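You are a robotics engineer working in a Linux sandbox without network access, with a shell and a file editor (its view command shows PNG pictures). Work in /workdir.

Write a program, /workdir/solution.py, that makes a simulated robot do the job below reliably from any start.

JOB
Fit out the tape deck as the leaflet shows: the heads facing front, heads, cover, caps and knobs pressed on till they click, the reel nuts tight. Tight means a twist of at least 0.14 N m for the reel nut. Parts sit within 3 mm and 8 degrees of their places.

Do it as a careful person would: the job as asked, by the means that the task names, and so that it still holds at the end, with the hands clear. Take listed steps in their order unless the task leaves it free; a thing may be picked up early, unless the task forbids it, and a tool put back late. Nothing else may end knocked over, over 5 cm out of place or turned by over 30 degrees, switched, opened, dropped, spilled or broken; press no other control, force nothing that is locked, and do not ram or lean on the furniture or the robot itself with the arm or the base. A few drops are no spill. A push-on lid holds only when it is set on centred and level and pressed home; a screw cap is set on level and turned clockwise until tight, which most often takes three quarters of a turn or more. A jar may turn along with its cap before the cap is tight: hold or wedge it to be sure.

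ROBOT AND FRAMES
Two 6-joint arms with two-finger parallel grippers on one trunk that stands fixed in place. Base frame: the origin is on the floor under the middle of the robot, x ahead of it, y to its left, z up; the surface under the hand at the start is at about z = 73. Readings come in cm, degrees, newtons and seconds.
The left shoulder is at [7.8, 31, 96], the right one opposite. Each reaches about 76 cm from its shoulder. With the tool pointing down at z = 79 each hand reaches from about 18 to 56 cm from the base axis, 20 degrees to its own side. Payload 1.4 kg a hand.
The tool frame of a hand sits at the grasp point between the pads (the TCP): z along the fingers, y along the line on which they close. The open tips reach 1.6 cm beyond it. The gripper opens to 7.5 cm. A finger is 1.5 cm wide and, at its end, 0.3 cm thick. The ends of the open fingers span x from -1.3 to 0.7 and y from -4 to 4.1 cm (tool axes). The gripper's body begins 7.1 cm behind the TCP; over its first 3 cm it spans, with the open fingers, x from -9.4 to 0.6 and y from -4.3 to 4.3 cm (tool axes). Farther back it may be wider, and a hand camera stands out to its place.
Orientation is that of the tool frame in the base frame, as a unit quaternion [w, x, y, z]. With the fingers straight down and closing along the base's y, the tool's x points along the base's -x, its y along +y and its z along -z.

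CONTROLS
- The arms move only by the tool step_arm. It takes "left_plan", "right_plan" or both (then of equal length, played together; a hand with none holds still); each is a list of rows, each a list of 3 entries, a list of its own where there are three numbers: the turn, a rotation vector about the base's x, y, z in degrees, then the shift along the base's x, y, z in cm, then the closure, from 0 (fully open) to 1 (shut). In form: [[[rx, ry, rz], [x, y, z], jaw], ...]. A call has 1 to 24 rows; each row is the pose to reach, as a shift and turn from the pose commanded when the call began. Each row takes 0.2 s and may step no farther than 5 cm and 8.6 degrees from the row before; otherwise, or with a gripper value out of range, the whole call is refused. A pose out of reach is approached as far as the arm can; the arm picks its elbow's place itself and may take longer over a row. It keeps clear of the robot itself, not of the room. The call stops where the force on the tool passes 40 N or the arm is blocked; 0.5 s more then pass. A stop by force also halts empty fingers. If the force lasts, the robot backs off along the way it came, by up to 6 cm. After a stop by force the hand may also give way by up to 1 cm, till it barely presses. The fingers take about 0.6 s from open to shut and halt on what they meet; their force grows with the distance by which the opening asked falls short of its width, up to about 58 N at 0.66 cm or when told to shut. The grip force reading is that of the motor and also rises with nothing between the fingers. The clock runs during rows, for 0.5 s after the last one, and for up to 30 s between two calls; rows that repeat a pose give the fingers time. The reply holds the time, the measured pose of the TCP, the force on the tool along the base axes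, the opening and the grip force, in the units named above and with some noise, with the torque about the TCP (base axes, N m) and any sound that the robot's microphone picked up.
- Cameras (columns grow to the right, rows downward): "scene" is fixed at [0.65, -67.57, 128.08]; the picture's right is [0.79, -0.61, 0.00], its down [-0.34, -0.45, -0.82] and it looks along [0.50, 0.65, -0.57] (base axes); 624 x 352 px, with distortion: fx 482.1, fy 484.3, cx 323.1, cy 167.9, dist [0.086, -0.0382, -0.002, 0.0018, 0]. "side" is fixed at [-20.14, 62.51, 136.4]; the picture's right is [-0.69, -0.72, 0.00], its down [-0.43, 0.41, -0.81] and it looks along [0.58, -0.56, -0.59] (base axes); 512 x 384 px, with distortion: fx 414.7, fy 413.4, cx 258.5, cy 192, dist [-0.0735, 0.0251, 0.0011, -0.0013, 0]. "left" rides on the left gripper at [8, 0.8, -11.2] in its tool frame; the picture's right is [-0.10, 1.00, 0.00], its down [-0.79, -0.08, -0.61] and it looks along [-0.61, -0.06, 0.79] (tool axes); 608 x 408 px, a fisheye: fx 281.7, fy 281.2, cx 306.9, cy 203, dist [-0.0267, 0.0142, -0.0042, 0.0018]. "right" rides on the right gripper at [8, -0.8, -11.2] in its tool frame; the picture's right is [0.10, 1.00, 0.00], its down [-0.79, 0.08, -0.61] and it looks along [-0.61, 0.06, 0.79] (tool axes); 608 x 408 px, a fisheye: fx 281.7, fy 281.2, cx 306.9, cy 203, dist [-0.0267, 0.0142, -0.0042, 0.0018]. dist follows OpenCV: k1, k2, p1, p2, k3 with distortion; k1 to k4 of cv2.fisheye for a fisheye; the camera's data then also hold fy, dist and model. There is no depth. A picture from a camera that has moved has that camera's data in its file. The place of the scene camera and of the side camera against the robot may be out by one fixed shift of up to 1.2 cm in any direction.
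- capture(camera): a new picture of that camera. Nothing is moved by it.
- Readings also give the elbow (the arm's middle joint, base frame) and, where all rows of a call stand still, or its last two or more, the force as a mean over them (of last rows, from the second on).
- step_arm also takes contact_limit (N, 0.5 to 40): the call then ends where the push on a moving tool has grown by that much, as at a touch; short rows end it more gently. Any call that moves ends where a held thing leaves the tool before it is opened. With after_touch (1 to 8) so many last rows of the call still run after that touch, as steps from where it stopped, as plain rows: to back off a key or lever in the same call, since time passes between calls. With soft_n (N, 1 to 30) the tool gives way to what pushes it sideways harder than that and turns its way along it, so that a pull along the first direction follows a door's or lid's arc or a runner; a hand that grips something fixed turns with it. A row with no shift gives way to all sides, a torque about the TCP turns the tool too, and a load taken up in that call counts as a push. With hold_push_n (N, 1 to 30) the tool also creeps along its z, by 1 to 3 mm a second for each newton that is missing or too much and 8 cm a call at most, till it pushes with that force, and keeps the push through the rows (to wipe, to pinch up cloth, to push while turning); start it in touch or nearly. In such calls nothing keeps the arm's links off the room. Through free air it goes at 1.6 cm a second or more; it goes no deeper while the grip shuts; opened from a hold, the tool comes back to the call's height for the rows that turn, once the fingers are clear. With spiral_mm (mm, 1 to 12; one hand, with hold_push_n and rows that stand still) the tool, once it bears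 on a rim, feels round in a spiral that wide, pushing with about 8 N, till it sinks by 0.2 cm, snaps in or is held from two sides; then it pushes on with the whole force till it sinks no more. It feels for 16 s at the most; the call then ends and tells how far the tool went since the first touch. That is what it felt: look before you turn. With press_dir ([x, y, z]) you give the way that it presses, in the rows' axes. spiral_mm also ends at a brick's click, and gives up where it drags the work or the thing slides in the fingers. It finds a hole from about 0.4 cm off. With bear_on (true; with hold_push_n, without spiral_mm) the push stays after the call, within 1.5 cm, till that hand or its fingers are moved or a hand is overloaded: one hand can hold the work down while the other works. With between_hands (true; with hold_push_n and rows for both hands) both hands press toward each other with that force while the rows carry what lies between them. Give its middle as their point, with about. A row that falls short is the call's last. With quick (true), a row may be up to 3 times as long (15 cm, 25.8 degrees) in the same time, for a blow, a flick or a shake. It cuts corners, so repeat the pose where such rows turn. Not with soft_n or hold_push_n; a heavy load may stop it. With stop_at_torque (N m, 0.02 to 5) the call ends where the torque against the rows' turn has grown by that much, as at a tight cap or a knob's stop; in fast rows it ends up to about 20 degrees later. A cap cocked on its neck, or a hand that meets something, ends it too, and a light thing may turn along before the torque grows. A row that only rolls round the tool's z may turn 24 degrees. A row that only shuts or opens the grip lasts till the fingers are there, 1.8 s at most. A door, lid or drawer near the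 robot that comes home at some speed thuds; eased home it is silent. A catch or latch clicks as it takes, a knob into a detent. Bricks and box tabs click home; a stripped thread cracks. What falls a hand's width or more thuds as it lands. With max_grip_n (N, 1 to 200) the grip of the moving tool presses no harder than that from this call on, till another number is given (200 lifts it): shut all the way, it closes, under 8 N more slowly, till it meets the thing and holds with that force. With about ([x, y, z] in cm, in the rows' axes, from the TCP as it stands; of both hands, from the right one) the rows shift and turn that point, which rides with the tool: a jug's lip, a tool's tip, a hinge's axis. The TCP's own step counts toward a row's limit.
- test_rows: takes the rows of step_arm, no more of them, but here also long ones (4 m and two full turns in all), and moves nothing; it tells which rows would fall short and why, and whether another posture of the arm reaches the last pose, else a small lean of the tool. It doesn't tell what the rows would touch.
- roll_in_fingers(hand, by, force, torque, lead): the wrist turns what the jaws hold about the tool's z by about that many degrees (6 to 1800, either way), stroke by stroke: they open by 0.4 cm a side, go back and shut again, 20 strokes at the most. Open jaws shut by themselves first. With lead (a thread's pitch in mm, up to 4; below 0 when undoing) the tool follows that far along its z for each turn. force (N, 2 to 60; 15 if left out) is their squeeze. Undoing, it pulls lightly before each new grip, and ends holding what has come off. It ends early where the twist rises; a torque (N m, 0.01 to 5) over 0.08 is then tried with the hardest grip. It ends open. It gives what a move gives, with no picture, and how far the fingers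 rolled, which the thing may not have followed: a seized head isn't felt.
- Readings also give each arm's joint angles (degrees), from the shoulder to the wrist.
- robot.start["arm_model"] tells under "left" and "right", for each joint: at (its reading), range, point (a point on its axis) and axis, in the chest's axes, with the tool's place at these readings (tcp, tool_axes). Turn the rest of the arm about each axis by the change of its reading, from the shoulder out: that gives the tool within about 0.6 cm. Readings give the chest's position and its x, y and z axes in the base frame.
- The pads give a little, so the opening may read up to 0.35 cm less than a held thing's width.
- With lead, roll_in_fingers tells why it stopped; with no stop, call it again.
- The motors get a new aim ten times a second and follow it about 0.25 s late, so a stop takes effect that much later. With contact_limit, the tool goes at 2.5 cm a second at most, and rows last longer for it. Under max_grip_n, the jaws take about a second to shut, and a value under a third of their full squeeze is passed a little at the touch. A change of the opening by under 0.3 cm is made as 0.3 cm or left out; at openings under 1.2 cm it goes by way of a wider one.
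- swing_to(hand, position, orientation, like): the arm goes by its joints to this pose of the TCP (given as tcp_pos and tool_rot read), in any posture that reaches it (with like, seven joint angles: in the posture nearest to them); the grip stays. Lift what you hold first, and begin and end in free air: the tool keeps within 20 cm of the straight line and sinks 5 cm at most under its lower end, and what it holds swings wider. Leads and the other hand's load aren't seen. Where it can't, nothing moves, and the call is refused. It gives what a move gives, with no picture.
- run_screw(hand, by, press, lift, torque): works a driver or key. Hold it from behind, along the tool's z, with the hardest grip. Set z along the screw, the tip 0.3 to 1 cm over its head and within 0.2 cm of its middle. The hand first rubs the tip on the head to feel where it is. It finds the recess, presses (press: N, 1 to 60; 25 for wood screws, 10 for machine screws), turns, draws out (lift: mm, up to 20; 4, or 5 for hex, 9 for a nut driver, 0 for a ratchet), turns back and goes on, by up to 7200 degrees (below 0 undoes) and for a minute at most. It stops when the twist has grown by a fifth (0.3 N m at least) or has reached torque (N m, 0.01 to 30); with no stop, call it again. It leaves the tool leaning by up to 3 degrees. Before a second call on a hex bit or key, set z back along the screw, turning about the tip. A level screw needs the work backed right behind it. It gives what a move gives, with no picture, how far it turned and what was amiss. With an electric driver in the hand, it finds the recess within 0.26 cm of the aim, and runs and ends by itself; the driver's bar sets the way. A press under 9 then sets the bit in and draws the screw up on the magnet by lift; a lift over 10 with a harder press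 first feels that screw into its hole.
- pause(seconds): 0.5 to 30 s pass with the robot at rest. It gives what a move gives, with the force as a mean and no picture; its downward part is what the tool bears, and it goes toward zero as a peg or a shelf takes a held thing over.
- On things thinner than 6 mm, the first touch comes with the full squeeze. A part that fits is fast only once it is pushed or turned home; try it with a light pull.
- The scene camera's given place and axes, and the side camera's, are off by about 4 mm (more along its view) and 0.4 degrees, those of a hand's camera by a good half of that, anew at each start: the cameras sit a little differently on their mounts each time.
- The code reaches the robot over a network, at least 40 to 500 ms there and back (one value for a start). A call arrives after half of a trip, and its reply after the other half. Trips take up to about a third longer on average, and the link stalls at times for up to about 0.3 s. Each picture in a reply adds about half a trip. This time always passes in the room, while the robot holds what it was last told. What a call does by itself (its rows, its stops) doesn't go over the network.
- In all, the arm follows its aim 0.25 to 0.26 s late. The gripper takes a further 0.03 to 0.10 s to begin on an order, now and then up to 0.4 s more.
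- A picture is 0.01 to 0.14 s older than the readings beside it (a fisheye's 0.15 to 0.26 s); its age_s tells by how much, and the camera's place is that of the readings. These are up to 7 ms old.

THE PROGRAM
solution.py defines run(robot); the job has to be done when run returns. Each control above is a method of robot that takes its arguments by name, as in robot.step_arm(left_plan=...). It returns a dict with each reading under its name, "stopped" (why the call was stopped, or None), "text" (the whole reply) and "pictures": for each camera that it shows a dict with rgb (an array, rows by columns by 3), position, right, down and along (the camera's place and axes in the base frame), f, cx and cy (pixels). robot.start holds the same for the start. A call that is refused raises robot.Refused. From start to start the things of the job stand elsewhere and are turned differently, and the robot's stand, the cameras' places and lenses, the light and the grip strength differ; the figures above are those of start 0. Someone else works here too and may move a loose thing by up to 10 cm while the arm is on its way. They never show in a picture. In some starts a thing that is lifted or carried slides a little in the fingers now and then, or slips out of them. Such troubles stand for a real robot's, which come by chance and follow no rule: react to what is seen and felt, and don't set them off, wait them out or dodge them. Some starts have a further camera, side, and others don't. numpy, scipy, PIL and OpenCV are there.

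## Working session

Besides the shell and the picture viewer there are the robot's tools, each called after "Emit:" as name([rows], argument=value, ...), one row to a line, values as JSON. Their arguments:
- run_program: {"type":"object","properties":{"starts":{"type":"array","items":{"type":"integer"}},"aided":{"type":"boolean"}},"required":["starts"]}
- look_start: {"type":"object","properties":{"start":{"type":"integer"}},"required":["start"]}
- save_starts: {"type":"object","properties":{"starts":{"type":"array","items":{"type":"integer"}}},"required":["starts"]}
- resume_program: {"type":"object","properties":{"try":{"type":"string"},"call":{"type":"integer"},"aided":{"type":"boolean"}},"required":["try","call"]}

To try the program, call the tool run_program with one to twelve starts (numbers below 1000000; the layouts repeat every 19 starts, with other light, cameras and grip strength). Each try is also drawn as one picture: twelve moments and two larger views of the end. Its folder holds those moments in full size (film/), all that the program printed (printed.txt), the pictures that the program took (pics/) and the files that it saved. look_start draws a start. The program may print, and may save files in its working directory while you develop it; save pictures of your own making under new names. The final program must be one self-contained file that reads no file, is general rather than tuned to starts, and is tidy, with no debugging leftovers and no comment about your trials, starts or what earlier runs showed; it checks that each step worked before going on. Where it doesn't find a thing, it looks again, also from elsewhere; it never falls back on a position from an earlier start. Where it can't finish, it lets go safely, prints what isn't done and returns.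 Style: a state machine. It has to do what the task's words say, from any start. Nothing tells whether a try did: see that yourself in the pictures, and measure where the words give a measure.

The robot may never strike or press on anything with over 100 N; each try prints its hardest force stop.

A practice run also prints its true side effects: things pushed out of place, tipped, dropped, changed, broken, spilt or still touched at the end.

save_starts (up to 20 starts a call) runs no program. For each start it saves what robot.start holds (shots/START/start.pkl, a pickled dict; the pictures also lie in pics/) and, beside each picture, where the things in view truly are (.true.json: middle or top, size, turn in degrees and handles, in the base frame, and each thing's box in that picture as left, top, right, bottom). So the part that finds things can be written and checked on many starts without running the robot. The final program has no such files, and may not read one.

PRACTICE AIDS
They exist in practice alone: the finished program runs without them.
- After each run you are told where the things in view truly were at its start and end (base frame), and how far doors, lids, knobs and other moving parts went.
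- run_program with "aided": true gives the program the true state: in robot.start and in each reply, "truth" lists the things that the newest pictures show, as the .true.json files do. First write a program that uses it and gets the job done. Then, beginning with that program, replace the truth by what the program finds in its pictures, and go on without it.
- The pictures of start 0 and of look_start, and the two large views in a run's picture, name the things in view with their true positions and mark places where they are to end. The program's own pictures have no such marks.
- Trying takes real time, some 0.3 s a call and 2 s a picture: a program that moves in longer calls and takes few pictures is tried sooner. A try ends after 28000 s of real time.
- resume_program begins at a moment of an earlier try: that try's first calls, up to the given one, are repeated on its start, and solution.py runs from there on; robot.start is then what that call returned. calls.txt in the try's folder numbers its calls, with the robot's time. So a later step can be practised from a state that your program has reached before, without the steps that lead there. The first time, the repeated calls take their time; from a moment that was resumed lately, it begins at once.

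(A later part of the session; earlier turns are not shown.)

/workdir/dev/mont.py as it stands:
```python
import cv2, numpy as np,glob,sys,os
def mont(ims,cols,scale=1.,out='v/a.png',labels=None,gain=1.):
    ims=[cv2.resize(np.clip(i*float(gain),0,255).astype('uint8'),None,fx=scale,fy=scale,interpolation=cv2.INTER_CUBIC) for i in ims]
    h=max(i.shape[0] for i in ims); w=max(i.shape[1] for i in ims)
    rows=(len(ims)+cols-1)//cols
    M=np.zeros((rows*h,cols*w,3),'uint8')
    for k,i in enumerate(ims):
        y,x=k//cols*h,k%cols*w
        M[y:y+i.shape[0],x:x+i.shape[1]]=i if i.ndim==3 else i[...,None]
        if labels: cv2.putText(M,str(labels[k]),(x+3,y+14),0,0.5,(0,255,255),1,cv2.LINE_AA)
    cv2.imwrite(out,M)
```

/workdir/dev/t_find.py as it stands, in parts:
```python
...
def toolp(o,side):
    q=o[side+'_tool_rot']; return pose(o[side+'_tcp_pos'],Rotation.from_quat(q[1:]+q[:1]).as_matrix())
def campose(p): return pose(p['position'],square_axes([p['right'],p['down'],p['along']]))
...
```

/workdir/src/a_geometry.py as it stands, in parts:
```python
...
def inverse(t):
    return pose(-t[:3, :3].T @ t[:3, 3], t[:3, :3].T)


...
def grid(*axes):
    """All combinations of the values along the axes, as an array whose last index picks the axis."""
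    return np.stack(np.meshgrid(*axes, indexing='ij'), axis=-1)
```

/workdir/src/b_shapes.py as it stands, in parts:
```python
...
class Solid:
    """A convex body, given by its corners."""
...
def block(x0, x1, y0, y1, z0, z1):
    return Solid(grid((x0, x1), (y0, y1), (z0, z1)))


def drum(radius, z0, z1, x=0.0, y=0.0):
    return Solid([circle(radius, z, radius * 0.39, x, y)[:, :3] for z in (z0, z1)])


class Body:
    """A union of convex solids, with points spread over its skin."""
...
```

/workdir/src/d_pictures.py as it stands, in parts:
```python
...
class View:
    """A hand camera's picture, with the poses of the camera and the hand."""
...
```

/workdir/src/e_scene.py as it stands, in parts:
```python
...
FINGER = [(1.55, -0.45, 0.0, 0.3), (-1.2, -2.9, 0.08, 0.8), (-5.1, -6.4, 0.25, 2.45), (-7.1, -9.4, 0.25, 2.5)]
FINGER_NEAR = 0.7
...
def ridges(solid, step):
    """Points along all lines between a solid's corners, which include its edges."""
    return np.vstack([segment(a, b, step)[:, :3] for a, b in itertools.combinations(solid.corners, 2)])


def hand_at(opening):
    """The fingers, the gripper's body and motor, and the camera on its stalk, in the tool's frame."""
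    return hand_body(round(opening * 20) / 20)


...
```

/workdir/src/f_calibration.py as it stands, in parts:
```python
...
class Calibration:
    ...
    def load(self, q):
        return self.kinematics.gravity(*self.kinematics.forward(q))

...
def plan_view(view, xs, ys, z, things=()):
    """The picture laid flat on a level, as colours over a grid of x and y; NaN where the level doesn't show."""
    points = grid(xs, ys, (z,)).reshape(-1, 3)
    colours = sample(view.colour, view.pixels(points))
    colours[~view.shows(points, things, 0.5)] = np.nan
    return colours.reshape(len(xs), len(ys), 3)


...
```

```bash
cd /workdir && cat src/e_scene.py src/f_calibration.py; cat dev/t_find.py dev/lib.py
```

```text
# ---------------------------------------------------------------------------------------------- the things

# The world frame lies in the middle of the mat's top: x to the robot's right, y away from it, z up.
# The deck's frame lies in the middle of its plate: x to the right as seen from its front, y to its back.

MAT_HEIGHT = 73.9  # roughly, in the robot's base frame
MAT_INNER, MAT_OUTER = (42.38, 14.85), (42.92, 15.43)
TABLE_Z, PLATE_Z = -0.9, 5.0
PLATE = (17.0, 12.49)

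SLOTS = [(-3.4, -5.2), (0.0, -5.2), (3.4, -5.2)]
CAPSTAN, PINCH_POST, GUIDE_POSTS = (9.4, -4.6), (9.4, -7.2), [(-14.0, -4.5), (14.2, -4.5)]
KNOB_POSTS = [(-5.0, -10.2), (-9.5, -10.2), (-14.0, -10.2)]
SPINDLES = [(-8.5, 5.0), (8.5, 5.0)]
POSTS = [(CAPSTAN, 2.2), (PINCH_POST, 3.2)] + [(p, 3.2) for p in GUIDE_POSTS] + [(p, 1.5) for p in KNOB_POSTS]

DECK = Shape(drums=[d for p, top in POSTS for d in ((0.65, 0, 0.4, *p), (0.3, 0.4, top, *p))]
             + [d for p in SPINDLES for d in ((1.2, 0, 0.3, *p), (0.38, 0.3, 4.7, *p))]
             + [(0.25, 0, 1.8, x, -5.2) for x in (-6, 6)],
             blocks=[(-17.6, 17.6, -13.1, 13.1, -5, -0.05), (-5.05, 5.05, -6.2, -4.2, 0, 0.79),
                     (-0.7, 5.3, -11.5, -10.1, 0, 0.6)], step=0.5)
MAT = Shape(blocks=[(-MAT_OUTER[0], MAT_OUTER[0], -MAT_OUTER[1], MAT_OUTER[1], TABLE_Z, 0)], step=1.0)
HOLDER = Shape(blocks=[(-1.2, 1.2, -0.8, 0.8, 0, 1.0)])
HEAD = Shape(drums=[(0.93, 0.15, 1.8, 0, -0.26)], blocks=[(-0.98, 0.98, -0.78, 0.78, 0, 1.96), (-0.6, 0.6, -0.2, 0.2, -0.65, 0)])
COVER = Shape(blocks=[(-6.68, 6.68, -1.59, 1.59, 3.0, 3.29), (-6.68, 6.68, 1.3, 1.59, 0, 3.0),
                      (-6.68, -5.3, -1.59, 1.3, 0, 3.0), (5.3, 6.68, -1.59, 1.3, 0, 3.0)], step=0.5)
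SLEEVE = Shape([(0.66, 0, 2.2)], rings=[(0.32, 2.2)])
PINCH_ROLLER = Shape([(1.49, 0.1, 1.6)], rings=[(0.66, 1.6), (0.31, 1.6)])
GUIDE_ROLLER = Shape([(1.17, 0, 0.15), (0.87, 0.15, 1.45), (1.17, 1.45, 1.6)], rings=[(0.33, 0), (0.33, 1.6)])
CAP = Shape([(0.78, 0, 1.53)])
KNOB = Shape([(1.09, 0, 1.64)])
REEL_TABLE = Shape([(1.2, 0, 1.0), (2.7, 1.0, 1.6)], rings=[(0.42, 1.6)])
REEL = Shape([(6.3, 0, 0.1), (2.2, 0.1, 1.1), (6.3, 1.1, 1.2)], rings=[(2.16, 1.2), (0.42, 1.2)], step=0.6)
NUT = Shape([(1.07, 0, 0.5), (1.47, 0.5, 1.7)], rings=[(0.42, 1.7)])


@dataclass(eq=False)
class Thing:
    name: str
    shape: Body
    pose: np.ndarray


def marked(edges, mix, thin=False):
    """Edges with what View.match needs to tell them from others."""
    return np.c_[edges, np.tile([*mix, thin], (len(edges), 1))]


def mat_marks():
    (x, y), (outer_x, outer_y), bright = MAT_INNER, MAT_OUTER, np.ones(3) / 3
    lines = [segment((4.928 * k, -14, 0), (4.928 * k, 14, 0), 1.5) for k in range(-8, 9)]
    lines += [segment((-42, 4.812 * k, 0), (42, 4.812 * k, 0), 1.5) for k in range(-2, 3)]
    return (marked(rectangle(-x, x, -y, y, 0, 0.7), (-0.8, -0.2, 0.3)),
            marked(rectangle(-outer_x, outer_x, -outer_y, outer_y, 0, 0.7), (1, -0.5, 0)),
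            marked(np.vstack(lines), bright, thin=True))


def deck_marks():
    (x, y), bright = PLATE, np.ones(3) / 3
    marks = [marked(rectangle(-x, x, -y, y, 0, 0.55), bright), marked(segment((-16, -3, 0), (16, -3, 0), 1), bright)]
    marks += [marked(circle(6.58, 0, 0.8, *p), -bright, thin=True) for p in SPINDLES]
    marks += [marked(circle(1.19, 0.15, 0.6, *p), -bright) for p in SPINDLES]
    for (x, y), ink in zip(SLOTS, (-bright, (0, -0.6, -0.4), (-1, 0, 0))):
        marks.append(marked(rectangle(x - 1.51, x + 1.51, -8.41, -7.38, 0, 0.35), ink))
        marks.append(marked(rectangle(x - 0.63, x + 0.63, y - 0.23, y + 0.23, 0.8, 0.35), -bright))
    return np.vstack(marks)


MAT_RIM, MAT_EDGE, MAT_LINES = mat_marks()
DECK_MARKS = deck_marks()


# ---------------------------------------------------------------------------------------------- the hand

FULL_OPENING = 7.5
TIP = np.array([0.1, 0.0, 1.5])  # between the ends of the fingers, in the tool's frame
# A finger's cross-sections: z, the far end of its x range, and its inner and outer face beyond the opening's edge
FINGER = [(1.55, -0.45, 0.0, 0.3), (-1.2, -2.9, 0.08, 0.8), (-5.1, -6.4, 0.25, 2.45), (-7.1, -9.4, 0.25, 2.5)]
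FINGER_NEAR = 0.7
FINGER_EDGES = [((-1.19, -0.02, 0.7), (-4.14, 0.16, -2.6)), ((0.68, 2.44, -5.1), (0.66, 1.13, -1.9)),
                ((0.68, 0.74, -0.9), (0.7, 0.39, 1.0)), ((0.6, 0.06, 1.42), (0.6, 0.24, 1.42))]


def ridges(solid, step):
    """Points along all lines between a solid's corners, which include its edges."""
    return np.vstack([segment(a, b, step)[:, :3] for a, b in itertools.combinations(solid.corners, 2)])


def hand_at(opening):
    """The fingers, the gripper's body and motor, and the camera on its stalk, in the tool's frame."""
    return hand_body(round(opening * 20) / 20)


@functools.cache
def hand_body(opening):
    def section(side, z, far, inner, outer):
        return grid((far, FINGER_NEAR), side * (opening / 2 + np.array([inner, outer])), (z,))

    solids = [Solid([section(side, *a), section(side, *b)]) for a, b in zip(FINGER, FINGER[1:]) for side in (-1, 1)]
    solids += [block(-9.4, 0.7, -4.3, 4.3, -10.1, -6.3), drum(3.2, -20, -10.1, -4.4), block(-2, 7.5, -1.3, 1.3, -13.4, -11.9),
               block(7.4, 10.2, -2.0, 2.0, -13.7, -11.4)]
    return Body(solids, np.vstack([ridges(s, 2.0) for s in solids[:6]]))


def finger_edges(opening):
    return np.vstack([segment(*(np.array(ends) + EY * opening / 2) * (1, side, 1), 0.15)
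                      for ends in FINGER_EDGES for side in (-1, 1)])


# ---------------------------------------------------------------------------------------------- calibration

DEGREE = math.radians(1)


def cross_matrix(v):
    return np.cross(np.eye(3), v)


class Calibration:
    """Where hand and camera truly are in the world, learnt from pictures of the mat and the deck.

    The errors are the joints' offsets, their give under the arm's weight, and a shift and spin of the arm's foot.
    """

    USUAL = np.r_[np.zeros(6), np.array([0, 0.05, 0.2, 0.3, 0.9, 0]) * DEGREE, np.zeros(6)]
    DOUBT = np.r_[np.array([1.5, 1.5, 1.5, 2, 1.5, 4, 0.01, 0.06, 0.15, 0.3, 0.6, 0.01]) * DEGREE,
                  2, 2, 0.8, DEGREE, DEGREE, 4 * DEGREE]
    SCATTER = np.diag(np.repeat([0.05, 0.1 * DEGREE], 3) ** 2)  # what the errors don't explain of a camera's pose

    def __init__(self, kinematics, mount):
        self.kinematics, self.mount = kinematics, mount
        self.restart(np.eye(4))

    def restart(self, stand):
        """Forgets all, and takes a rough pose of the base frame in the world."""
        self.stand, self.errors, self.covariance = stand, self.USUAL.copy(), np.diag(self.DOUBT ** 2)
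        self.sightings, self.last = [], None

    def base(self):
        return moved(self.stand, self.errors[12:15], self.errors[15:], apply(self.stand, self.kinematics.points[0]))

    def model(self, q, load):
        """The tool's pose, and how the camera's changes with the errors."""
        base = self.base()
        tool, points, axes = self.kinematics.forward(q + self.errors[:6] + self.errors[6:12] * load)
        tool, points, axes = base @ tool, apply(base, points), axes @ base[:3, :3].T
        eye = apply(tool, self.mount[:3, 3])
        joints = np.vstack([np.cross(axes, eye - points).T, axes.T])
        foot = np.block([[np.eye(3), cross_matrix(points[0] - eye)], [np.zeros((3, 3)), np.eye(3)]])
        return tool, np.hstack([joints, joints * load, foot])

    def load(self, q):
        return self.kinematics.gravity(*self.kinematics.forward(q))

    def remainder(self, tool):
        """What the last picture showed beyond the model, as far as it still holds at this pose."""
        if self.last is None:
            return np.zeros(6)
        change = difference(tool, self.last[0])
        return self.last[1] * math.exp(-np.sum(change[:3] ** 2) / 15 ** 2 - np.sum(change[3:] ** 2) / (30 * DEGREE) ** 2)

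    def tool(self, reading):
        """The tool's true pose for a pose that the motors tell."""
        q = self.kinematics.solve(reading)[0][0]
        tool = self.model(q, self.load(q))[0]
        return moved(tool, *np.split(self.remainder(tool), 2))

    def joints(self, tools):
        """About the joint angles that the motors tell at these true poses, and the room to their limits."""
        return self.kinematics.solve(inverse(self.base()) @ tools, self.errors[:6] + self.errors[6:12] * (0, 10, 5, 1, 0, 0))

    def reading(self, tool):
        """The pose that the motors tell when the tool is truly at this one."""
        wanted = moved(tool, *np.split(-self.remainder(tool), 2))
        reading = inverse(self.base()) @ wanted
        for _ in range(3):
            q = self.kinematics.solve(reading)[0][0]
            exact = self.base() @ self.kinematics.forward(q + self.errors[:6] + self.errors[6:12] * self.load(q))[0]
            reading = self.kinematics.forward(q)[0] @ inverse(exact) @ wanted
        return reading

    def doubt(self, reading):
        """The covariance of the camera's pose."""
        q = self.kinematics.solve(reading)[0][0]
        jacobian = self.model(q, self.load(q))[1]
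        return jacobian @ self.covariance @ jacobian.T + self.SCATTER

    def learn(self, reading, camera, information):
        q = self.kinematics.solve(reading)[0][0]
        weight = information @ np.linalg.inv(np.eye(6) + self.SCATTER @ information)
        self.sightings = self.sightings[:8] + self.sightings[8:][-40:] + [(q, self.load(q), camera, weight)]
        for _ in range(3 if len(self.sightings) < 8 else 1):
            total, pull = np.diag(self.DOUBT ** -2), (self.USUAL - self.errors) / self.DOUBT ** 2
            for angles, load, seen, weight in self.sightings:
                tool, jacobian = self.model(angles, load)
                miss = difference(seen, tool @ self.mount)
                trust = 1.0 if len(self.sightings) < 8 else min(1.0, 30 / (miss @ weight @ miss + 1e-9))
                total, pull = total + trust * jacobian.T @ weight @ jacobian, pull + trust * jacobian.T @ weight @ miss
            self.covariance = np.linalg.inv(total)
            self.errors = self.errors + self.covariance @ pull
        self.correct(reading, camera)

    def correct(self, reading, camera):
        """Notes what the model misses of a camera pose that a picture showed."""
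        q = self.kinematics.solve(reading)[0][0]
        tool = self.model(q, self.load(q))[0]
        self.last = tool, difference(camera @ inverse(self.mount), tool)


def fit_mount(view, mount, opening):
    """The camera's pose in the tool's frame, from where the open fingers show, and the share of their edges found."""
    edges, own = finger_edges(opening), view.in_hand()
    own.camera = mount
    shifts = grid(*[spread(-0.4, 0.4, 0.08)] * 3).reshape(-1, 3)
    scores = sum(own.support(part, shifts, 1.0) for part in np.array_split(edges, 12))
    motion = np.r_[-shifts[np.argmax(scores)], 0, 0, 0]
    stiffness = np.diag(np.repeat([0.2, 0.15 * DEGREE], 3) ** -2.0)
    for reach in (3, 2, 1.5, 1.5):
        own.camera = moved(mount, motion[:3], motion[3:])
        normals, weights = own.match(edges, reach)
        misfit, slope = own.misfit(edges[:, :3], normals)
        jacobian = -np.c_[slope, np.cross(edges[:, :3] - own.eye, slope)]
        weighted = jacobian.T * weights * robust_weights(misfit, reach / 2) * 0.25
        motion = motion - np.linalg.solve(weighted @ jacobian + stiffness, weighted @ misfit + stiffness @ motion)
    return moved(mount, motion[:3], motion[3:]), np.mean((weights > 0.3) & (abs(misfit) < 0.7))


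@dataclass
class Fix:
    """A camera's pose as a picture shows it, with the deck's place on the mat."""
    camera: np.ndarray
    information: np.ndarray
    deck: np.ndarray
    deck_doubt: np.ndarray
    on_mat: np.ndarray  # of the bold marks in sight: how many were found, and how many there are
    on_deck: np.ndarray

    def sound(self):
        found, total = self.on_mat + self.on_deck
        return found > 30 and found > 0.5 * total


def locate(view, doubt, things, deck=None, deck_doubt=np.eye(3)):
    """Fits the camera's pose, and the deck's x, y and heading, to the marks of mat and deck."""
    view, expected = copy.copy(view), view.camera
    outward = np.cross(MAT_EDGE[:, 3:6], EZ)
    marks = np.vstack([MAT_RIM, MAT_LINES, MAT_EDGE[np.sum((view.eye - MAT_EDGE[:, :3]) * outward, axis=1) < -1]])
    of_deck = np.zeros(len(marks), bool)
    deck_at = np.eye(4) if deck is None else deck.pose
    if deck is not None:
        marks, of_deck = np.vstack([marks, placed(deck_at, DECK_MARKS)]), np.r_[of_deck, np.ones(len(DECK_MARKS), bool)]
    range_ = np.linalg.norm(marks[:, :3] - view.eye, axis=1)
    keep = (range_ < 55) & (view.eye[2] - marks[:, 2] > 0.1 * range_) & view.shows(marks[:, :3], things, 0.2)
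    marks, of_deck, range_ = marks[keep], of_deck[keep], range_[keep]
    bold = marks[:, 9] == 0
    stiffness = np.zeros((9, 9))
    stiffness[:6, :6], stiffness[6:, 6:] = np.linalg.inv(doubt), np.linalg.inv(deck_doubt)
    spread_cm = math.sqrt(np.trace(doubt[:3, :3]) + (np.trace(deck_doubt[:2, :2]) if of_deck.any() else 0))
    reach = np.clip(2.5 * view.focal[0] * (spread_cm / 22 + math.sqrt(np.trace(doubt[3:, 3:]))), 3, 16)
    motion, information = np.zeros(9), np.zeros((9, 9))
    good = np.zeros(len(marks), bool)

    def deck_motion():
        return moved(deck_at, (*motion[6:8], 0), motion[8] * EZ) @ inverse(deck_at)

    for reach in np.r_[np.geomspace(reach, 2, 2 + int(math.log2(reach / 2) * 1.5)), 1.5] if bold.sum() > 10 else ():
        used = np.ones(len(marks), bool) if reach < 5 else bold
        now = np.where(of_deck[:, None], placed(deck_motion(), marks), marks)
        normals, weights = view.match(now[used], reach)
        for scale in np.geomspace(max(0.5, reach / 2), max(0.5, reach / 6), 4):
            points = np.where(of_deck[:, None], apply(deck_motion(), marks[:, :3]), marks[:, :3])[used]
            misfit, slope = view.misfit(points, normals)
            by_deck = np.c_[slope[:, :2], np.cross(points - deck_at[:3, 3], slope)[:, 2]] * of_deck[used, None]
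            jacobian = np.c_[-slope, -np.cross(points - view.eye, slope), by_deck]
            weighted = jacobian.T * weights * robust_weights(misfit, scale) * 0.15
            information = weighted @ jacobian
            motion = motion - np.linalg.solve(information + stiffness, weighted @ misfit + stiffness @ motion)
            turned = moved(expected, motion[:3], motion[3:6])
            normals, view.camera = normals @ view.camera[:3, :3] @ turned[:3, :3].T, turned
        good[used] = (weights > 0.3) & (abs(misfit) < 0.8)
    shared = information[:6, 6:] @ np.linalg.solve(information[6:, 6:] + stiffness[6:, 6:], information[6:, :6])
    return Fix(view.camera, information[:6, :6] - shared, deck_motion() @ deck_at, np.linalg.inv(information + stiffness)[6:, 6:],
               *(np.array([(good & bold & of).sum(), (bold & of).sum()]) for of in (~of_deck, of_deck)))


def plan_view(view, xs, ys, z, things=()):
    """The picture laid flat on a level, as colours over a grid of x and y; NaN where the level doesn't show."""
    points = grid(xs, ys, (z,)).reshape(-1, 3)
    colours = sample(view.colour, view.pixels(points))
    colours[~view.shows(points, things, 0.5)] = np.nan
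    return colours.reshape(len(xs), len(ys), 3)


def find_rectangle(features, xs, ys, half, headings, band):
    """The pose of the rectangle that has the most of a feature just inside its outline and the least just outside."""
    step = xs[1] - xs[0]
    pad = int((math.hypot(*half) + band) / step) + 2
    features = np.pad(features, ((0, 0), (pad, pad), (pad, pad)), constant_values=np.nan).astype(np.float32)
    outline = rectangle(-half[0], half[0], -half[1], half[1], 0, 2.5)
    outward = band * np.cross(outline[:, 3:], EZ)
    best = (-np.inf, None)
    for angle in headings:
        inner, outer = (np.round((outline[:, :3] + s * outward) @ turn(EZ, angle).T / step).astype(int) + pad for s in (-1, 1))
        score = np.zeros((len(xs), len(ys)), np.float32)
        for (i, j, _), (k, m, _) in zip(inner, outer):
            contrast = features[:, i:i + len(xs), j:j + len(ys)] - features[:, k:k + len(xs), m:m + len(ys)]
            score += np.where(np.isnan(contrast), 0, contrast).sum(0)
        score = cv2.GaussianBlur(score, (0, 0), 0.7 * band / step)
        i, j = np.unravel_index(np.argmax(score), score.shape)
        if score[i, j] > best[0]:
            best = score[i, j], pose((xs[i], ys[j], 0), turn(EZ, angle))
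    return best[1]


def find_mat(view):
    """The mat's rough pose in a view whose world is the base frame: it is the bluest large thing on the green table."""
    xs, ys = np.arange(10, 85, 0.6), np.arange(-70, 70, 0.6)
    colours = np.log(cv2.blur(plan_view(view, xs, ys, MAT_HEIGHT), (2, 2)) + 8)
    blueness, greenness = colours[..., 2] - colours[..., 1], colours[..., 1] - colours[..., 0]
    usual = np.nanpercentile(blueness, 85)
    feature = np.clip(blueness - usual + 0.25, 0, 0.2) - np.clip(greenness - 0.05, 0, 0.1) * (blueness < usual - 0.2)
    return pose((0, 0, MAT_HEIGHT)) @ find_rectangle(feature[None], xs, ys, MAT_OUTER, np.arange(-106, -73, 2), 1.5)


def find_deck(views):
    """The deck's rough pose: its plate is a bright rectangle, whose printed labels tell its front."""
    xs, ys = np.arange(-36, 36, 0.5), np.arange(-30, 30, 0.5)
    plans = np.log(np.array([plan_view(v, xs, ys, PLATE_Z).mean(2) for v in views]) + 8)
    bright = np.array([np.clip(p - np.nanpercentile(p, 95) + 0.7, 0, 0.35) for p in plans if np.isfinite(p).any()])
    at = pose((0, 0, PLATE_Z)) @ find_rectangle(bright, xs, ys, PLATE, np.arange(0, 180, 2), 0.8)
    shifts = grid(spread(-1.2, 1.2, 0.1), spread(-1.2, 1.2, 0.1), (0,)).reshape(-1, 3)
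    choices = []
    for angle in np.r_[-2:2.1:0.5, 178:182.1:0.5]:
        marks = placed(at @ pose(axes=turn(EZ, angle)), DECK_MARKS)
        scores = np.zeros(len(shifts))
        for view in views:
            for part in np.array_split(marks[view.shows(marks[:, :3])], 10):
                scores += view.support(part, shifts, 1.0) if len(part) else 0
        choices.append((scores.max(), pose(shifts[np.argmax(scores)]) @ at @ pose(axes=turn(EZ, angle))))
    return max(choices, key=lambda c: c[0])[1]
import sys; sys.path.insert(0,'/workdir/dev')
from lib import *; load(globals(),'f')
from mont import mont
np.set_printoptions(suppress=True,precision=2,linewidth=200)
def toolp(o,side):
    q=o[side+'_tool_rot']; return pose(o[side+'_tcp_pos'],Rotation.from_quat(q[1:]+q[:1]).as_matrix())
def campose(p): return pose(p['position'],square_axes([p['right'],p['down'],p['along']]))
def survey(d,verbose=False):
    st,log=pickle.load(open(d,'rb')); out=[]; cal={}; t0=time.time(); first=[]; seqs={}
    for side in ('left','right'):
        seq=[(st,st['pictures'][side])]+[(o,c['pictures'][side]) for s,o,c in log if s==side]; seq[0],seq[1]=seq[1],seq[0]; seqs[side]=seq
        K=Kinematics(st['arm_model'][side],pose(st['chest position'],square_axes(st['chest axes'])))
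        o,p=seq[0]; rd=toolp(o,side); m=inverse(rd)@campose(p); v=View(p,rd@m,rd,hand_at(7.5))
        m2,sh=fit_mount(v,m,7.5); c=cal[side]=Calibration(K,m2); v.camera=rd@m2
        M=find_mat(v); c.restart(inverse(M)); v.tool=c.tool(rd); v.camera=v.tool@m2
        f=locate(v,c.doubt(rd),[Thing('d',DECK,pose((0,0,5)))]); v.camera=f.camera; v.tool=f.camera@inverse(m2); first.append(v)
        if verbose: print('  ',side,'mount',(m2-m)[:3,3],'%.2f'%sh,'mat',M[:2,3],'%.0f'%heading(M[:3,0]),f.on_mat)
        c.learn(rd,f.camera,f.information)
    deck=Thing('deck',DECK,find_deck(first)); dd=np.diag([.3,.3,.02])**2; txt=''
    for side in seqs:
        c=cal[side]
        for o,p in seqs[side]:
            rd=toolp(o,side); t=c.tool(rd); v=View(p,t@c.mount,t,hand_at(7.5)); f=locate(v,c.doubt(rd),[deck],deck,dd)
            txt+=' %d/%d+%d/%d(%.2f)'%(*f.on_mat,*f.on_deck,np.linalg.norm(f.camera[:3,3]-v.eye))
            if f.sound(): deck.pose,dd=f.deck,f.deck_doubt; c.learn(rd,f.camera,f.information); v.camera=f.camera; v.tool=f.camera@inverse(c.mount); v.side=side; out.append(v)
            else: txt+='!!'
    if verbose: print(d,'deck',deck.pose[:2,3],'%.2f'%heading(deck.pose[:3,0]),txt,'%.1fs'%(time.time()-t0))
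    return st,log,out,deck,cal
if __name__=='__main__':
    for d in sorted(glob.glob('runs/00[67]_*/log.pkl')): survey(d,True)
import sys,glob,pickle,os,time,json
def load(ns,upto=None):
    for f in sorted(glob.glob('/workdir/src/[a-z]_*.py')):
        if upto and os.path.basename(f)[0]>upto: break
        exec(compile(open(f).read(),f,'exec'),ns)
import threading,traceback
def watchdog(seconds):
    main=threading.main_thread().ident
    def bark():
        time.sleep(seconds)
        print('WATCHDOG'); traceback.print_stack(sys._current_frames().get(main),file=sys.stdout); sys.stdout.flush(); os._exit(3)
    threading.Thread(target=bark,daemon=True).start()
class Recorder:
    """logs all calls to calls.pkl"""
    def __init__(s,robot):
        s._r=robot; s.start=robot.start; s.Refused=robot.Refused; s._f=open('calls.pkl','wb'); pickle.dump(('start',{},s._pack(robot.start)),s._f); s.n=0
    def _pack(s,o):
        import cv2
        if 'pictures' not in o: return o
        return {**o,'pictures':{k:{**p,'rgb':cv2.imencode('.png',p['rgb'])[1]} for k,p in o['pictures'].items()}}
    def __getattr__(s,name):
        def call(**kw):
            s.n+=1
            o=getattr(s._r,name)(**kw); pickle.dump((name,kw,s._pack(o)),s._f); s._f.flush(); return o
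        return call
def calls(run):
    import cv2
    out=[]
    with open(f'/workdir/runs/{run}/calls.pkl','rb') as f:
        while True:
            try: out.append(pickle.load(f))
            except (EOFError,pickle.UnpicklingError): return out
def unpack(o):
    import cv2
    if 'pictures' not in o: return o
    return {**o,'pictures':{k:{**p,'rgb':cv2.imdecode(p['rgb'],1)} for k,p in o['pictures'].items()}}
```

```bash
cd /workdir && cat solution.py dev/mont.py dev/base.py; ls runs; cat dev/dims.py
```

```text
import sys; sys.path.insert(0,'/workdir/dev')
import lib; from base import *
import builtins
say=print
builtins.print=lambda *a,**k:None
def run(robot):
    lib.watchdog(600); robot=lib.Recorder(robot); rng=np.random.default_rng(1)
    for side,sg in (('right',-1),('left',1)):
        a=Arm(robot,side); home=(a.p.copy(),a.R.copy())
        R=rv([0,0,-sg*30])@rv([0,-15,0])@DOWN; p=np.array([47,7.7+sg*4,88.])
        a.go([40,sg*22,95],R); a.go(p,R)
        for jaw in (0,.3,.6,.8,1,0):
            a.go(jaw=jaw); a.go(); robot.capture(camera=side)
        for k in range(60):
            if k%10==0:
                p=np.array([rng.uniform(35,52),sg*rng.uniform(10,30),rng.uniform(88,90)]); R=rv([0,0,rng.uniform(-30,30)])@rv([0,-rng.uniform(15,35),0])@DOWN; a.go(p,R)
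            else:
                s=rng.choice([.05,.1,.2,.5,1.]); a.go(a.p+rng.normal(size=3)*s,rv(rng.normal(size=3)*s)@a.R)
                if k%5==0: a.go()
        a.go([35,sg*25,95],DOWN); a.go(*home)
    say(a.last['text'])
import cv2, numpy as np,glob,sys,os
def mont(ims,cols,scale=1.,out='v/a.png',labels=None,gain=1.):
    ims=[cv2.resize(np.clip(i*float(gain),0,255).astype('uint8'),None,fx=scale,fy=scale,interpolation=cv2.INTER_CUBIC) for i in ims]
    h=max(i.shape[0] for i in ims); w=max(i.shape[1] for i in ims)
    rows=(len(ims)+cols-1)//cols
    M=np.zeros((rows*h,cols*w,3),'uint8')
    for k,i in enumerate(ims):
        y,x=k//cols*h,k%cols*w
        M[y:y+i.shape[0],x:x+i.shape[1]]=i if i.ndim==3 else i[...,None]
        if labels: cv2.putText(M,str(labels[k]),(x+3,y+14),0,0.5,(0,255,255),1,cv2.LINE_AA)
    cv2.imwrite(out,M)
import numpy as np, pickle, os, sys, time
from scipy.spatial.transform import Rotation as Rot
def q2R(q): return Rot.from_quat([q[1],q[2],q[3],q[0]]).as_matrix()
def R2q(R):
    q=Rot.from_matrix(R).as_quat(); return [float(q[3]),float(q[0]),float(q[1]),float(q[2])]
def rv(v): return Rot.from_rotvec(np.radians(v)).as_matrix()
DOWN=np.diag([-1.,1,-1])
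class Arm:
    def __init__(s,robot,side):
        s.r=robot; s.side=side; st=robot.start
        s.p=np.array(st[side+'_tcp_pos'],float); s.R=q2R(st[side+'_tool_rot']); s.jaw=0.; s.last=st
    def go(s,p=None,R=None,jaw=None,step=4.,turn=8.,**kw):
        p=s.p if p is None else np.array(p,float); R=s.R if R is None else R
        jaw=s.jaw if jaw is None else jaw
        while True:
            d=p-s.p; w=np.degrees(Rot.from_matrix(R@s.R.T).as_rotvec())
            n=max(1,int(np.ceil(max(np.linalg.norm(d)/step,np.linalg.norm(w)/turn))))
            m=min(n,24)
            rows=[[list(map(float,w*k/n)),list(map(float,d*k/n)),float(jaw)] for k in range(1,m+1)]
            o=s.r.step_arm(**{s.side+'_plan':rows},**kw)
            s.p=s.p+d*m/n; s.R=rv(w*m/n)@s.R; s.jaw=jaw; s.last=o
            if m==n or o['stopped']: break
        Rm=q2R(o[s.side+'_tool_rot'])
        print(s.side,'t',o['time'],'cmd',s.p.round(2),'err',(np.array(o[s.side+'_tcp_pos'])-s.p).round(2),np.degrees(Rot.from_matrix(Rm@s.R.T).as_rotvec()).round(1),'F',o[s.side+'_ft_force'],'q',o[s.side+'_joint angles'],'w',o[s.side+'_gripper_width'],o['stopped'])
        return o
002_start3
003_start0
004_start12
005_start0
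006_start1
006_start2
006_start3
006_start4
006_start5
006_start6
006_start7
006_start8
006_start9
007_start0
007_start10
007_start11
007_start12
007_start13
007_start14
007_start15
007_start16
007_start17
007_start18
008_start0
008_start19
009_start0
009_start38
import sys; sys.path.insert(0,'/workdir/dev')
from lib import *; load(globals(),'d')
from mont import mont
from scipy.optimize import least_squares
np.set_printoptions(suppress=True,precision=3,linewidth=200)
class NoHand:
    centre=np.zeros(3); radius=0
def fitdims(build,x0,views,sig=.3,reaches=(4,2.5,1.5,1.5),things=()):
    """build(x,view)->edges (fixed count, world), visible mask"""
    x0=np.array(x0,float); x=x0.copy(); sig=np.ones(len(x))*sig
    for reach in reaches:
        M=[]
        for v in views:
            e,vis=build(x,v); vis&=v.shows(e[:,:3],things)
            if vis.sum()<3: continue
            J=np.stack([(build(x+.002*d,v,True)[0][vis,:3]-e[vis,:3])/.002 for d in np.eye(len(x))],-1)
            M.append((v,e[vis,:3],J,*v.match(e[vis],reach)))
        dx=np.zeros(len(x))
        for sc in np.geomspace(max(.5,reach/2),.4,6):
            H=np.diag(1/sig**2); g=-(x+dx-x0)/sig**2; R=[]
            for v,P,J,n,w in M:
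                r,s=v.misfit(P+J@dx,n); A=np.einsum('nc,nck->nk',s,J); W=A.T*w*robust_weights(r,sc)*.25; H=H+W@A; g=g-W@r; R.append(r[w>0])
            dx+=np.linalg.solve(H,g)
        x+=dx
    R=np.concatenate(R); return x,np.sqrt(np.diag(np.linalg.inv(H))),np.median(abs(R)),len(R)
def overlay(v,edges,c,half,px=240,col=(0,255,0)):
    d=unit(c-v.eye); r=unit(np.cross(d,EZ if abs(d[2])<.97 else EX)); dn=np.cross(d,r); g=np.linspace(-half,half,px)
    im=sample(v.colour,v.pixels(c+g[None,:,None]*r+g[:,None,None]*dn))[...,::-1]
    im=np.ascontiguousarray(((im/255.)**.75*255).astype('uint8'))
    for P in edges[:,:3]:
        q=P-v.eye; q=q*np.linalg.norm(c-v.eye)/(q@d); u=(np.array([q@r,q@dn])+half)/2/half*(px-1)
        if abs(u).max()<1e4: cv2.circle(im,tuple(int(a*16) for a in u),10,col,-1,cv2.LINE_AA,4)
    return im
```

View /workdir/start0/pics/000_scene.png

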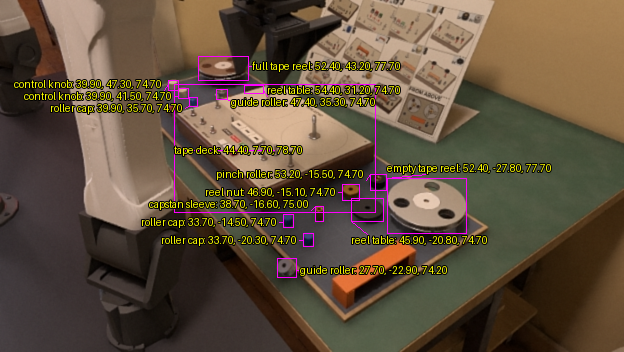

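```bash
cd /workdir && cat > dev/dbg.py <<'EOF'
import sys; sys.path.insert(0,'/workdir/dev')
from t_find import *
d='runs/006_start1/log.pkl'
st,log=pickle.load(open(d,'rb')); side='left'
seq=[(st,st['pictures'][side])]+[(o,c['pictures'][side]) for s,o,c in log if s==side]; seq[0],seq[1]=seq[1],seq[0]
o,p=seq[0]; rd=toolp(o,side); m=inverse(rd)@campose(p); v=View(p,rd@m,rd,hand_at(7.5))
print(rd,m, v.lit.mean(), v.lit.dtype)
xs, ys = np.arange(10, 85, 0.6), np.arange(-70, 70, 0.6)
pv=plan_view(v,xs,ys,MAT_HEIGHT); print(np.isnan(pv).mean())
b=cv2.blur(pv,(2,2)); print(np.isnan(b).mean())
mont([v.colour[...,::-1],np.nan_to_num(pv)[...,::-1]],2)
EOF
python dev/dbg.py
```

```text
[[-0.95 -0.26  0.16 43.46]
 [-0.25  0.97  0.05 39.69]
 [-0.17  0.01 -0.99 92.94]
 [ 0.    0.    0.    1.  ]] [[ -0.1   -0.79  -0.61   7.86]
 [  1.    -0.08  -0.06   0.86]
 [  0.    -0.61   0.79 -11.11]
 [  0.     0.     0.     1.  ]] 0.9090436339009288 uint8
1.0
1.0
```

```bash
cd /workdir && python - <<'EOF'
import re
s=open('src/e_scene.py').read()
old=s[s.index('def hand_at(opening):'):s.index('def finger_edges')]
new='''def hand_at(opening, camera=False):
    """The fingers and the gripper's body in the tool's frame, if wanted with the motor and the camera on its stalk."""
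    return hand_body(round(opening * 20) / 20, camera)


@functools.cache
def hand_body(opening, camera):
    def section(side, z, far, inner, outer):
        return grid((far, FINGER_NEAR), side * (opening / 2 + np.array([inner, outer])), (z,))

    solids = [Solid([section(side, *a), section(side, *b)]) for a, b in zip(FINGER, FINGER[1:]) for side in (-1, 1)]
    skin = np.vstack([ridges(s, 2.0) for s in solids])
    solids.append(block(-9.4, 0.7, -4.3, 4.3, -10.1, -6.3))
    if camera:
        solids += [drum(3.2, -20, -10.1, -4.4), block(-2, 7.5, -1.3, 1.3, -13.4, -11.9), block(7.4, 10.2, -2.0, 2.0, -13.7, -11.4)]
    return Body(solids, skin)


'''
open('src/e_scene.py','w').write(s.replace(old,new))
EOF
time python dev/t_find.py
```

```text
   left mount [ 0.4   0.03 -0.4 ] 0.92 mat [ 10. -70.] -106 [0 0]
   right mount [-0.04  0.03  0.18] 0.96 mat [ 10. -70.] -106 [0 0]
runs/006_start1/log.pkl deck [-36.7   9.7] -68.00  0/0+0/0(0.00)!! 0/0+29/163(0.52)!! 0/0+0/0(0.00)!! 0/0+0/0(0.00)!! 0/0+23/26(0.61)!! 0/0+20/102(0.87)!! 0/0+81/279(0.68)!! 0/0+13/94(0.54)!! 0/0+0/0(0.00)!! 0/0+0/0(0.00)!! 0.9s
   left mount [ 0.03  0.27 -0.14] 0.99 mat [ 10. -70.] -106 [0 0]
   right mount [-0.05  0.    0.2 ] 0.93 mat [ 10. -70.] -106 [ 1 39]
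runs/006_start2/log.pkl deck [-36.2   6.1] -66.00  0/0+0/0(0.00)!! 0/0+0/0(0.00)!! 0/0+0/0(0.00)!! 0/0+0/0(0.00)!! 0/0+27/31(0.65)!! 0/0+30/104(0.96)!! 0/1+61/264(0.74)!! 0/0+12/93(1.05)!! 0/0+0/0(0.00)!! 0/0+0/0(0.00)!! 0.9s
   left mount [ 0.07  0.01 -0.3 ] 0.96 mat [ 10. -70.] -106 [0 0]
   right mount [-0.32  0.23  0.13] 0.97 mat [ 10. -70.] -106 [0 0]
runs/006_start3/log.pkl deck [-35.5  15.1] 107.50  0/0+0/0(0.00)!! 0/0+0/0(0.00)!! 0/0+0/0(0.00)!! 0/0+0/0(0.00)!! 0/0+15/65(1.47)!! 0/0+47/124(1.13)!! 2/48+44/270(1.14)!! 0/0+33/159(0.51)!! 0/0+0/0(0.00)!! 0/0+0/0(0.00)!! 1.1s
   left mount [-0.08 -0.12 -0.07] 0.97 mat [ 10. -70.] -106 [0 0]
   right mount [ 0.25 -0.07  0.12] 0.90 mat [ 10. -70.] -106 [0 0]
runs/006_start4/log.pkl deck [-35.6  10.6] -63.50  0/0+0/0(0.00)!! 0/0+0/0(0.00)!! 0/0+0/0(0.00)!! 0/0+0/0(0.00)!! 0/0+5/16(0.38)!! 0/0+11/71(0.44)!! 0/0+37/271(1.26)!! 0/0+0/60(0.20)!! 0/0+0/0(0.00)!! 0/0+0/0(0.00)!! 1.3s
   left mount [-0.04  0.12 -0.07] 0.98 mat [ 10. -70.] -106 [0 0]
   right mount [0.03 0.27 0.39] 0.97 mat [ 10. -70.] -106 [0 0]
runs/006_start5/log.pkl deck [-36.4   9.9] 110.00  0/0+0/0(0.00)!! 0/0+0/0(0.00)!! 0/0+0/0(0.00)!! 0/0+0/0(0.00)!! 0/0+6/51(0.26)!! 0/0+29/81(1.15)!! 4/44+45/273(1.22)!! 0/0+12/91(0.52)!! 0/0+0/0(0.00)!! 0/0+0/0(0.00)!! 1.0s
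   left mount [-0.12 -0.03 -0.09] 0.95 mat [ 10. -70.] -106 [0 0]
   right mount [-0.47  0.08 -0.18] 0.40 mat [ 10. -70.] -106 [ 3 32]
runs/006_start6/log.pkl deck [-36.5   6.3] -67.50  0/0+0/0(0.00)!! 0/0+0/0(0.00)!! 0/0+0/0(0.00)!! 0/0+0/0(0.00)!! 0/0+22/32(1.16)!! 0/0+10/100(0.10)!! 0/0+25/250(0.76)!! 0/0+6/79(0.31)!! 0/0+0/0(0.00)!! 0/0+0/0(0.00)!! 1.4s
   left mount [ 0.3   0.12 -0.29] 0.96 mat [ 10. -70.] -106 [0 0]
   right mount [-0.33  0.14  0.2 ] 0.95 mat [ 10. -70.] -106 [0 0]
runs/006_start7/log.pkl deck [-18.5  24.9] 109.00  0/0+0/0(0.00)!! 0/0+0/0(0.00)!! 0/0+0/0(0.00)!! 0/0+0/0(0.00)!! 5/25+0/0(0.59)!! 0/0+50/220(0.59)!! 6/87+48/286(0.96)!! 0/0+20/105(1.56)!! 0/0+5/19(0.37)!! 0/0+0/0(0.00)!! 1.7s
   left mount [ 0.32  0.26 -0.36] 0.92 mat [ 10. -70.] -106 [0 0]
   right mount [-0.08 -0.18  0.14] 0.93 mat [ 10. -70.] -106 [ 2 78]
runs/006_start8/log.pkl deck [-35.3  10.3] -44.50  0/0+0/0(0.00)!! 0/0+0/0(0.00)!! 0/0+0/0(0.00)!! 0/0+0/0(0.00)!! 0/0+11/44(0.52)!! 0/0+13/160(0.29)!! 0/15+16/241(0.33)!! 0/0+8/165(0.30)!! 0/0+1/34(0.12)!! 0/0+0/0(0.00)!! 1.4s
   left mount [0.06 0.06 0.04] 0.95 mat [ 10. -70.] -106 [0 0]
   right mount [0.06 0.21 0.31] 0.96 mat [ 10. -70.] -106 [0 0]
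runs/006_start9/log.pkl deck [-35.2  16.9] 110.00  0/0+0/0(0.00)!! 0/0+0/0(0.00)!! 0/0+0/0(0.00)!! 0/0+0/0(0.00)!! 0/0+11/66(0.25)!! 0/0+45/160(0.70)!! 0/27+79/328(0.27)!! 0/0+30/172(0.68)!! 0/0+0/5(0.00)!! 0/0+0/5(0.00)!! 1.5s
   left mount [ 0.04 -0.04 -0.09] 0.96 mat [ 10. -70.] -106 [0 0]
   right mount [ 0.07 -0.23  0.07] 0.95 mat [ 10. -70.] -106 [ 3 42]
runs/007_start0/log.pkl deck [-36.1   7.2] -75.00  0/0+0/0(0.00)!! 0/0+0/0(0.00)!! 0/0+0/0(0.00)!! 0/0+0/0(0.00)!! 0/0+16/36(0.13)!! 0/0+38/114(0.34)!! 0/0+85/264(0.90)!! 0/0+14/108(0.35)!! 0/0+0/0(0.00)!! 0/0+0/0(0.00)!! 1.2s
   left mount [ 0.13 -0.06 -0.29] 0.92 mat [ 10. -70.] -106 [0 0]
   right mount [ 0.08  0.15 -0.31] 0.97 mat [ 10. -70.] -106 [20 92]
runs/007_start10/log.pkl deck [-33.7   7.7] 17.00  0/0+0/0(0.00)!! 0/0+0/0(0.00)!! 0/0+0/0(0.00)!! 0/0+0/0(0.00)!! 0/0+10/55(0.19)!! 0/0+40/98(0.77)!! 0/30+96/290(1.61)!! 0/0+11/99(0.80)!! 0/0+0/0(0.00)!! 0/0+0/0(0.00)!! 1.1s
   left mount [-0.11  0.1   0.08] 0.96 mat [ 10. -70.] -106 [0 0]
   right mount [-0.16  0.15  0.16] 0.95 mat [ 10. -70.] -106 [0 0]
runs/007_start11/log.pkl deck [-36.4   7.7] -56.00  0/0+0/0(0.00)!! 0/0+10/50(0.35)!! 0/0+0/0(0.00)!! 0/0+0/0(0.00)!! 0/0+0/0(0.00)!! 0/0+3/69(0.49)!! 0/4+18/263(0.82)!! 0/0+0/52(0.12)!! 0/0+0/0(0.00)!! 0/0+0/0(0.00)!! 1.0s
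   left mount [ 0.11  0.11 -0.02] 0.98 mat [ 10. -70.] -106 [0 0]
   right mount [-0.08 -0.07 -0.11] 0.95 mat [ 10. -70.] -106 [  3 119]
runs/007_start12/log.pkl deck [-35.1  -6. ] 121.00  0/0+0/0(0.00)!! 0/0+0/0(0.00)!! 0/0+0/0(0.00)!! 0/0+0/0(0.00)!! 0/0+6/50(0.54)!! 4/71+4/75(0.38)!! 3/86+5/113(0.45)!! 0/1+2/85(0.21)!! 0/0+0/0(0.00)!! 0/0+0/0(0.00)!! 1.1s
   left mount [ 0.24 -0.1   0.03] 0.87 mat [ 10. -70.] -106 [0 0]
   right mount [ 0.07 -0.04 -0.34] 0.84 mat [ 10. -70.] -106 [ 3 42]
runs/007_start13/log.pkl deck [-33.6   0.3] -74.50  0/0+0/0(0.00)!! 0/0+0/0(0.00)!! 0/0+0/0(0.00)!! 0/0+0/0(0.00)!! 0/0+15/19(0.55)!! 0/0+23/67(0.97)!! 0/1+46/205(0.75)!! 0/0+2/50(0.22)!! 0/0+0/0(0.00)!! 0/0+0/0(0.00)!! 1.0s
   left mount [-0.3   0.02  0.19] 0.97 mat [ 10. -70.] -106 [0 0]
   right mount [-0.12 -0.05  0.15] 0.96 mat [ 10. -70.] -106 [ 4 37]
runs/007_start14/log.pkl deck [-36.5   4.1] -64.00  0/0+0/0(0.00)!! 0/0+21/156(0.46)!! 0/0+0/0(0.00)!! 0/0+0/0(0.00)!! 0/0+20/30(0.22)!! 0/0+10/91(0.29)!! 3/31+18/169(0.29)!! 0/0+9/72(0.20)!! 0/0+0/0(0.00)!! 0/0+0/0(0.00)!! 1.1s
   left mount [-0.13  0.06  0.38] 0.92 mat [ 10. -70.] -106 [0 0]
   right mount [0.06 0.1  0.02] 0.93 mat [ 10. -70.] -106 [0 0]
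runs/007_start15/log.pkl deck [-35.   14.1] -30.00  0/0+0/0(0.00)!! 0/0+0/0(0.00)!! 0/0+0/0(0.00)!! 0/0+0/0(0.00)!! 0/0+0/0(0.00)!! 0/0+5/58(0.41)!! 2/128+21/309(0.99)!! 0/0+2/57(0.23)!! 0/0+0/0(0.00)!! 0/0+0/0(0.00)!! 1.0s
   left mount [ 0.15  0.1  -0.31] 0.91 mat [ 10. -70.] -106 [0 0]
   right mount [-0.38 -0.12  0.31] 0.98 mat [ 10. -70.] -106 [0 0]
runs/007_start16/log.pkl deck [-31.    9.3] 106.50  0/0+0/0(0.00)!! 0/0+0/0(0.00)!! 0/0+0/0(0.00)!! 0/0+0/0(0.00)!! 0/0+9/35(0.32)!! 0/0+16/72(0.08)!! 0/19+47/242(0.60)!! 0/0+16/73(1.29)!! 0/0+0/0(0.00)!! 0/0+0/0(0.00)!! 1.0s
   left mount [-0.11  0.28  0.13] 0.96 mat [ 10. -70.] -106 [0 0]
   right mount [-0.21  0.16  0.06] 0.97 mat [ 10. -70.] -106 [0 0]
runs/007_start17/log.pkl deck [-35.1  14.3] -71.50  0/0+0/0(0.00)!! 0/0+0/0(0.00)!! 0/0+0/0(0.00)!! 0/0+0/0(0.00)!! 0/0+15/21(1.06)!! 0/0+22/70(0.43)!! 2/33+48/261(1.36)!! 0/0+2/67(0.78)!! 0/0+0/0(0.00)!! 0/0+0/0(0.00)!! 1.0s
   left mount [ 0.05 -0.02  0.19] 0.96 mat [ 10. -70.] -106 [0 0]
   right mount [0.15 0.35 0.31] 0.93 mat [ 10. -70.] -106 [0 0]
runs/007_start18/log.pkl deck [-36.9   7.6] -55.50  0/0+0/0(0.00)!! 0/0+8/131(0.33)!! 0/0+0/0(0.00)!! 0/0+0/0(0.00)!! 0/0+0/0(0.00)!! 0/0+6/71(0.63)!! 0/0+14/263(0.71)!! 0/0+1/53(0.44)!! 0/0+0/0(0.00)!! 0/0+0/0(0.00)!! 1.0s
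numpy/lib/_nanfunctions_impl.py:1406: RuntimeWarning: All-NaN slice encountered
  return _nanquantile_unchecked(

real	0m22.870s
user	0m27.842s
sys	0m0.360s
```

```bash
cd /workdir && python dev/dbg.py | tail -3
```

```text
 [  0.     0.     0.     1.  ]] 0.9090436339009288 uint8
0.6621880341880342
1.0
```

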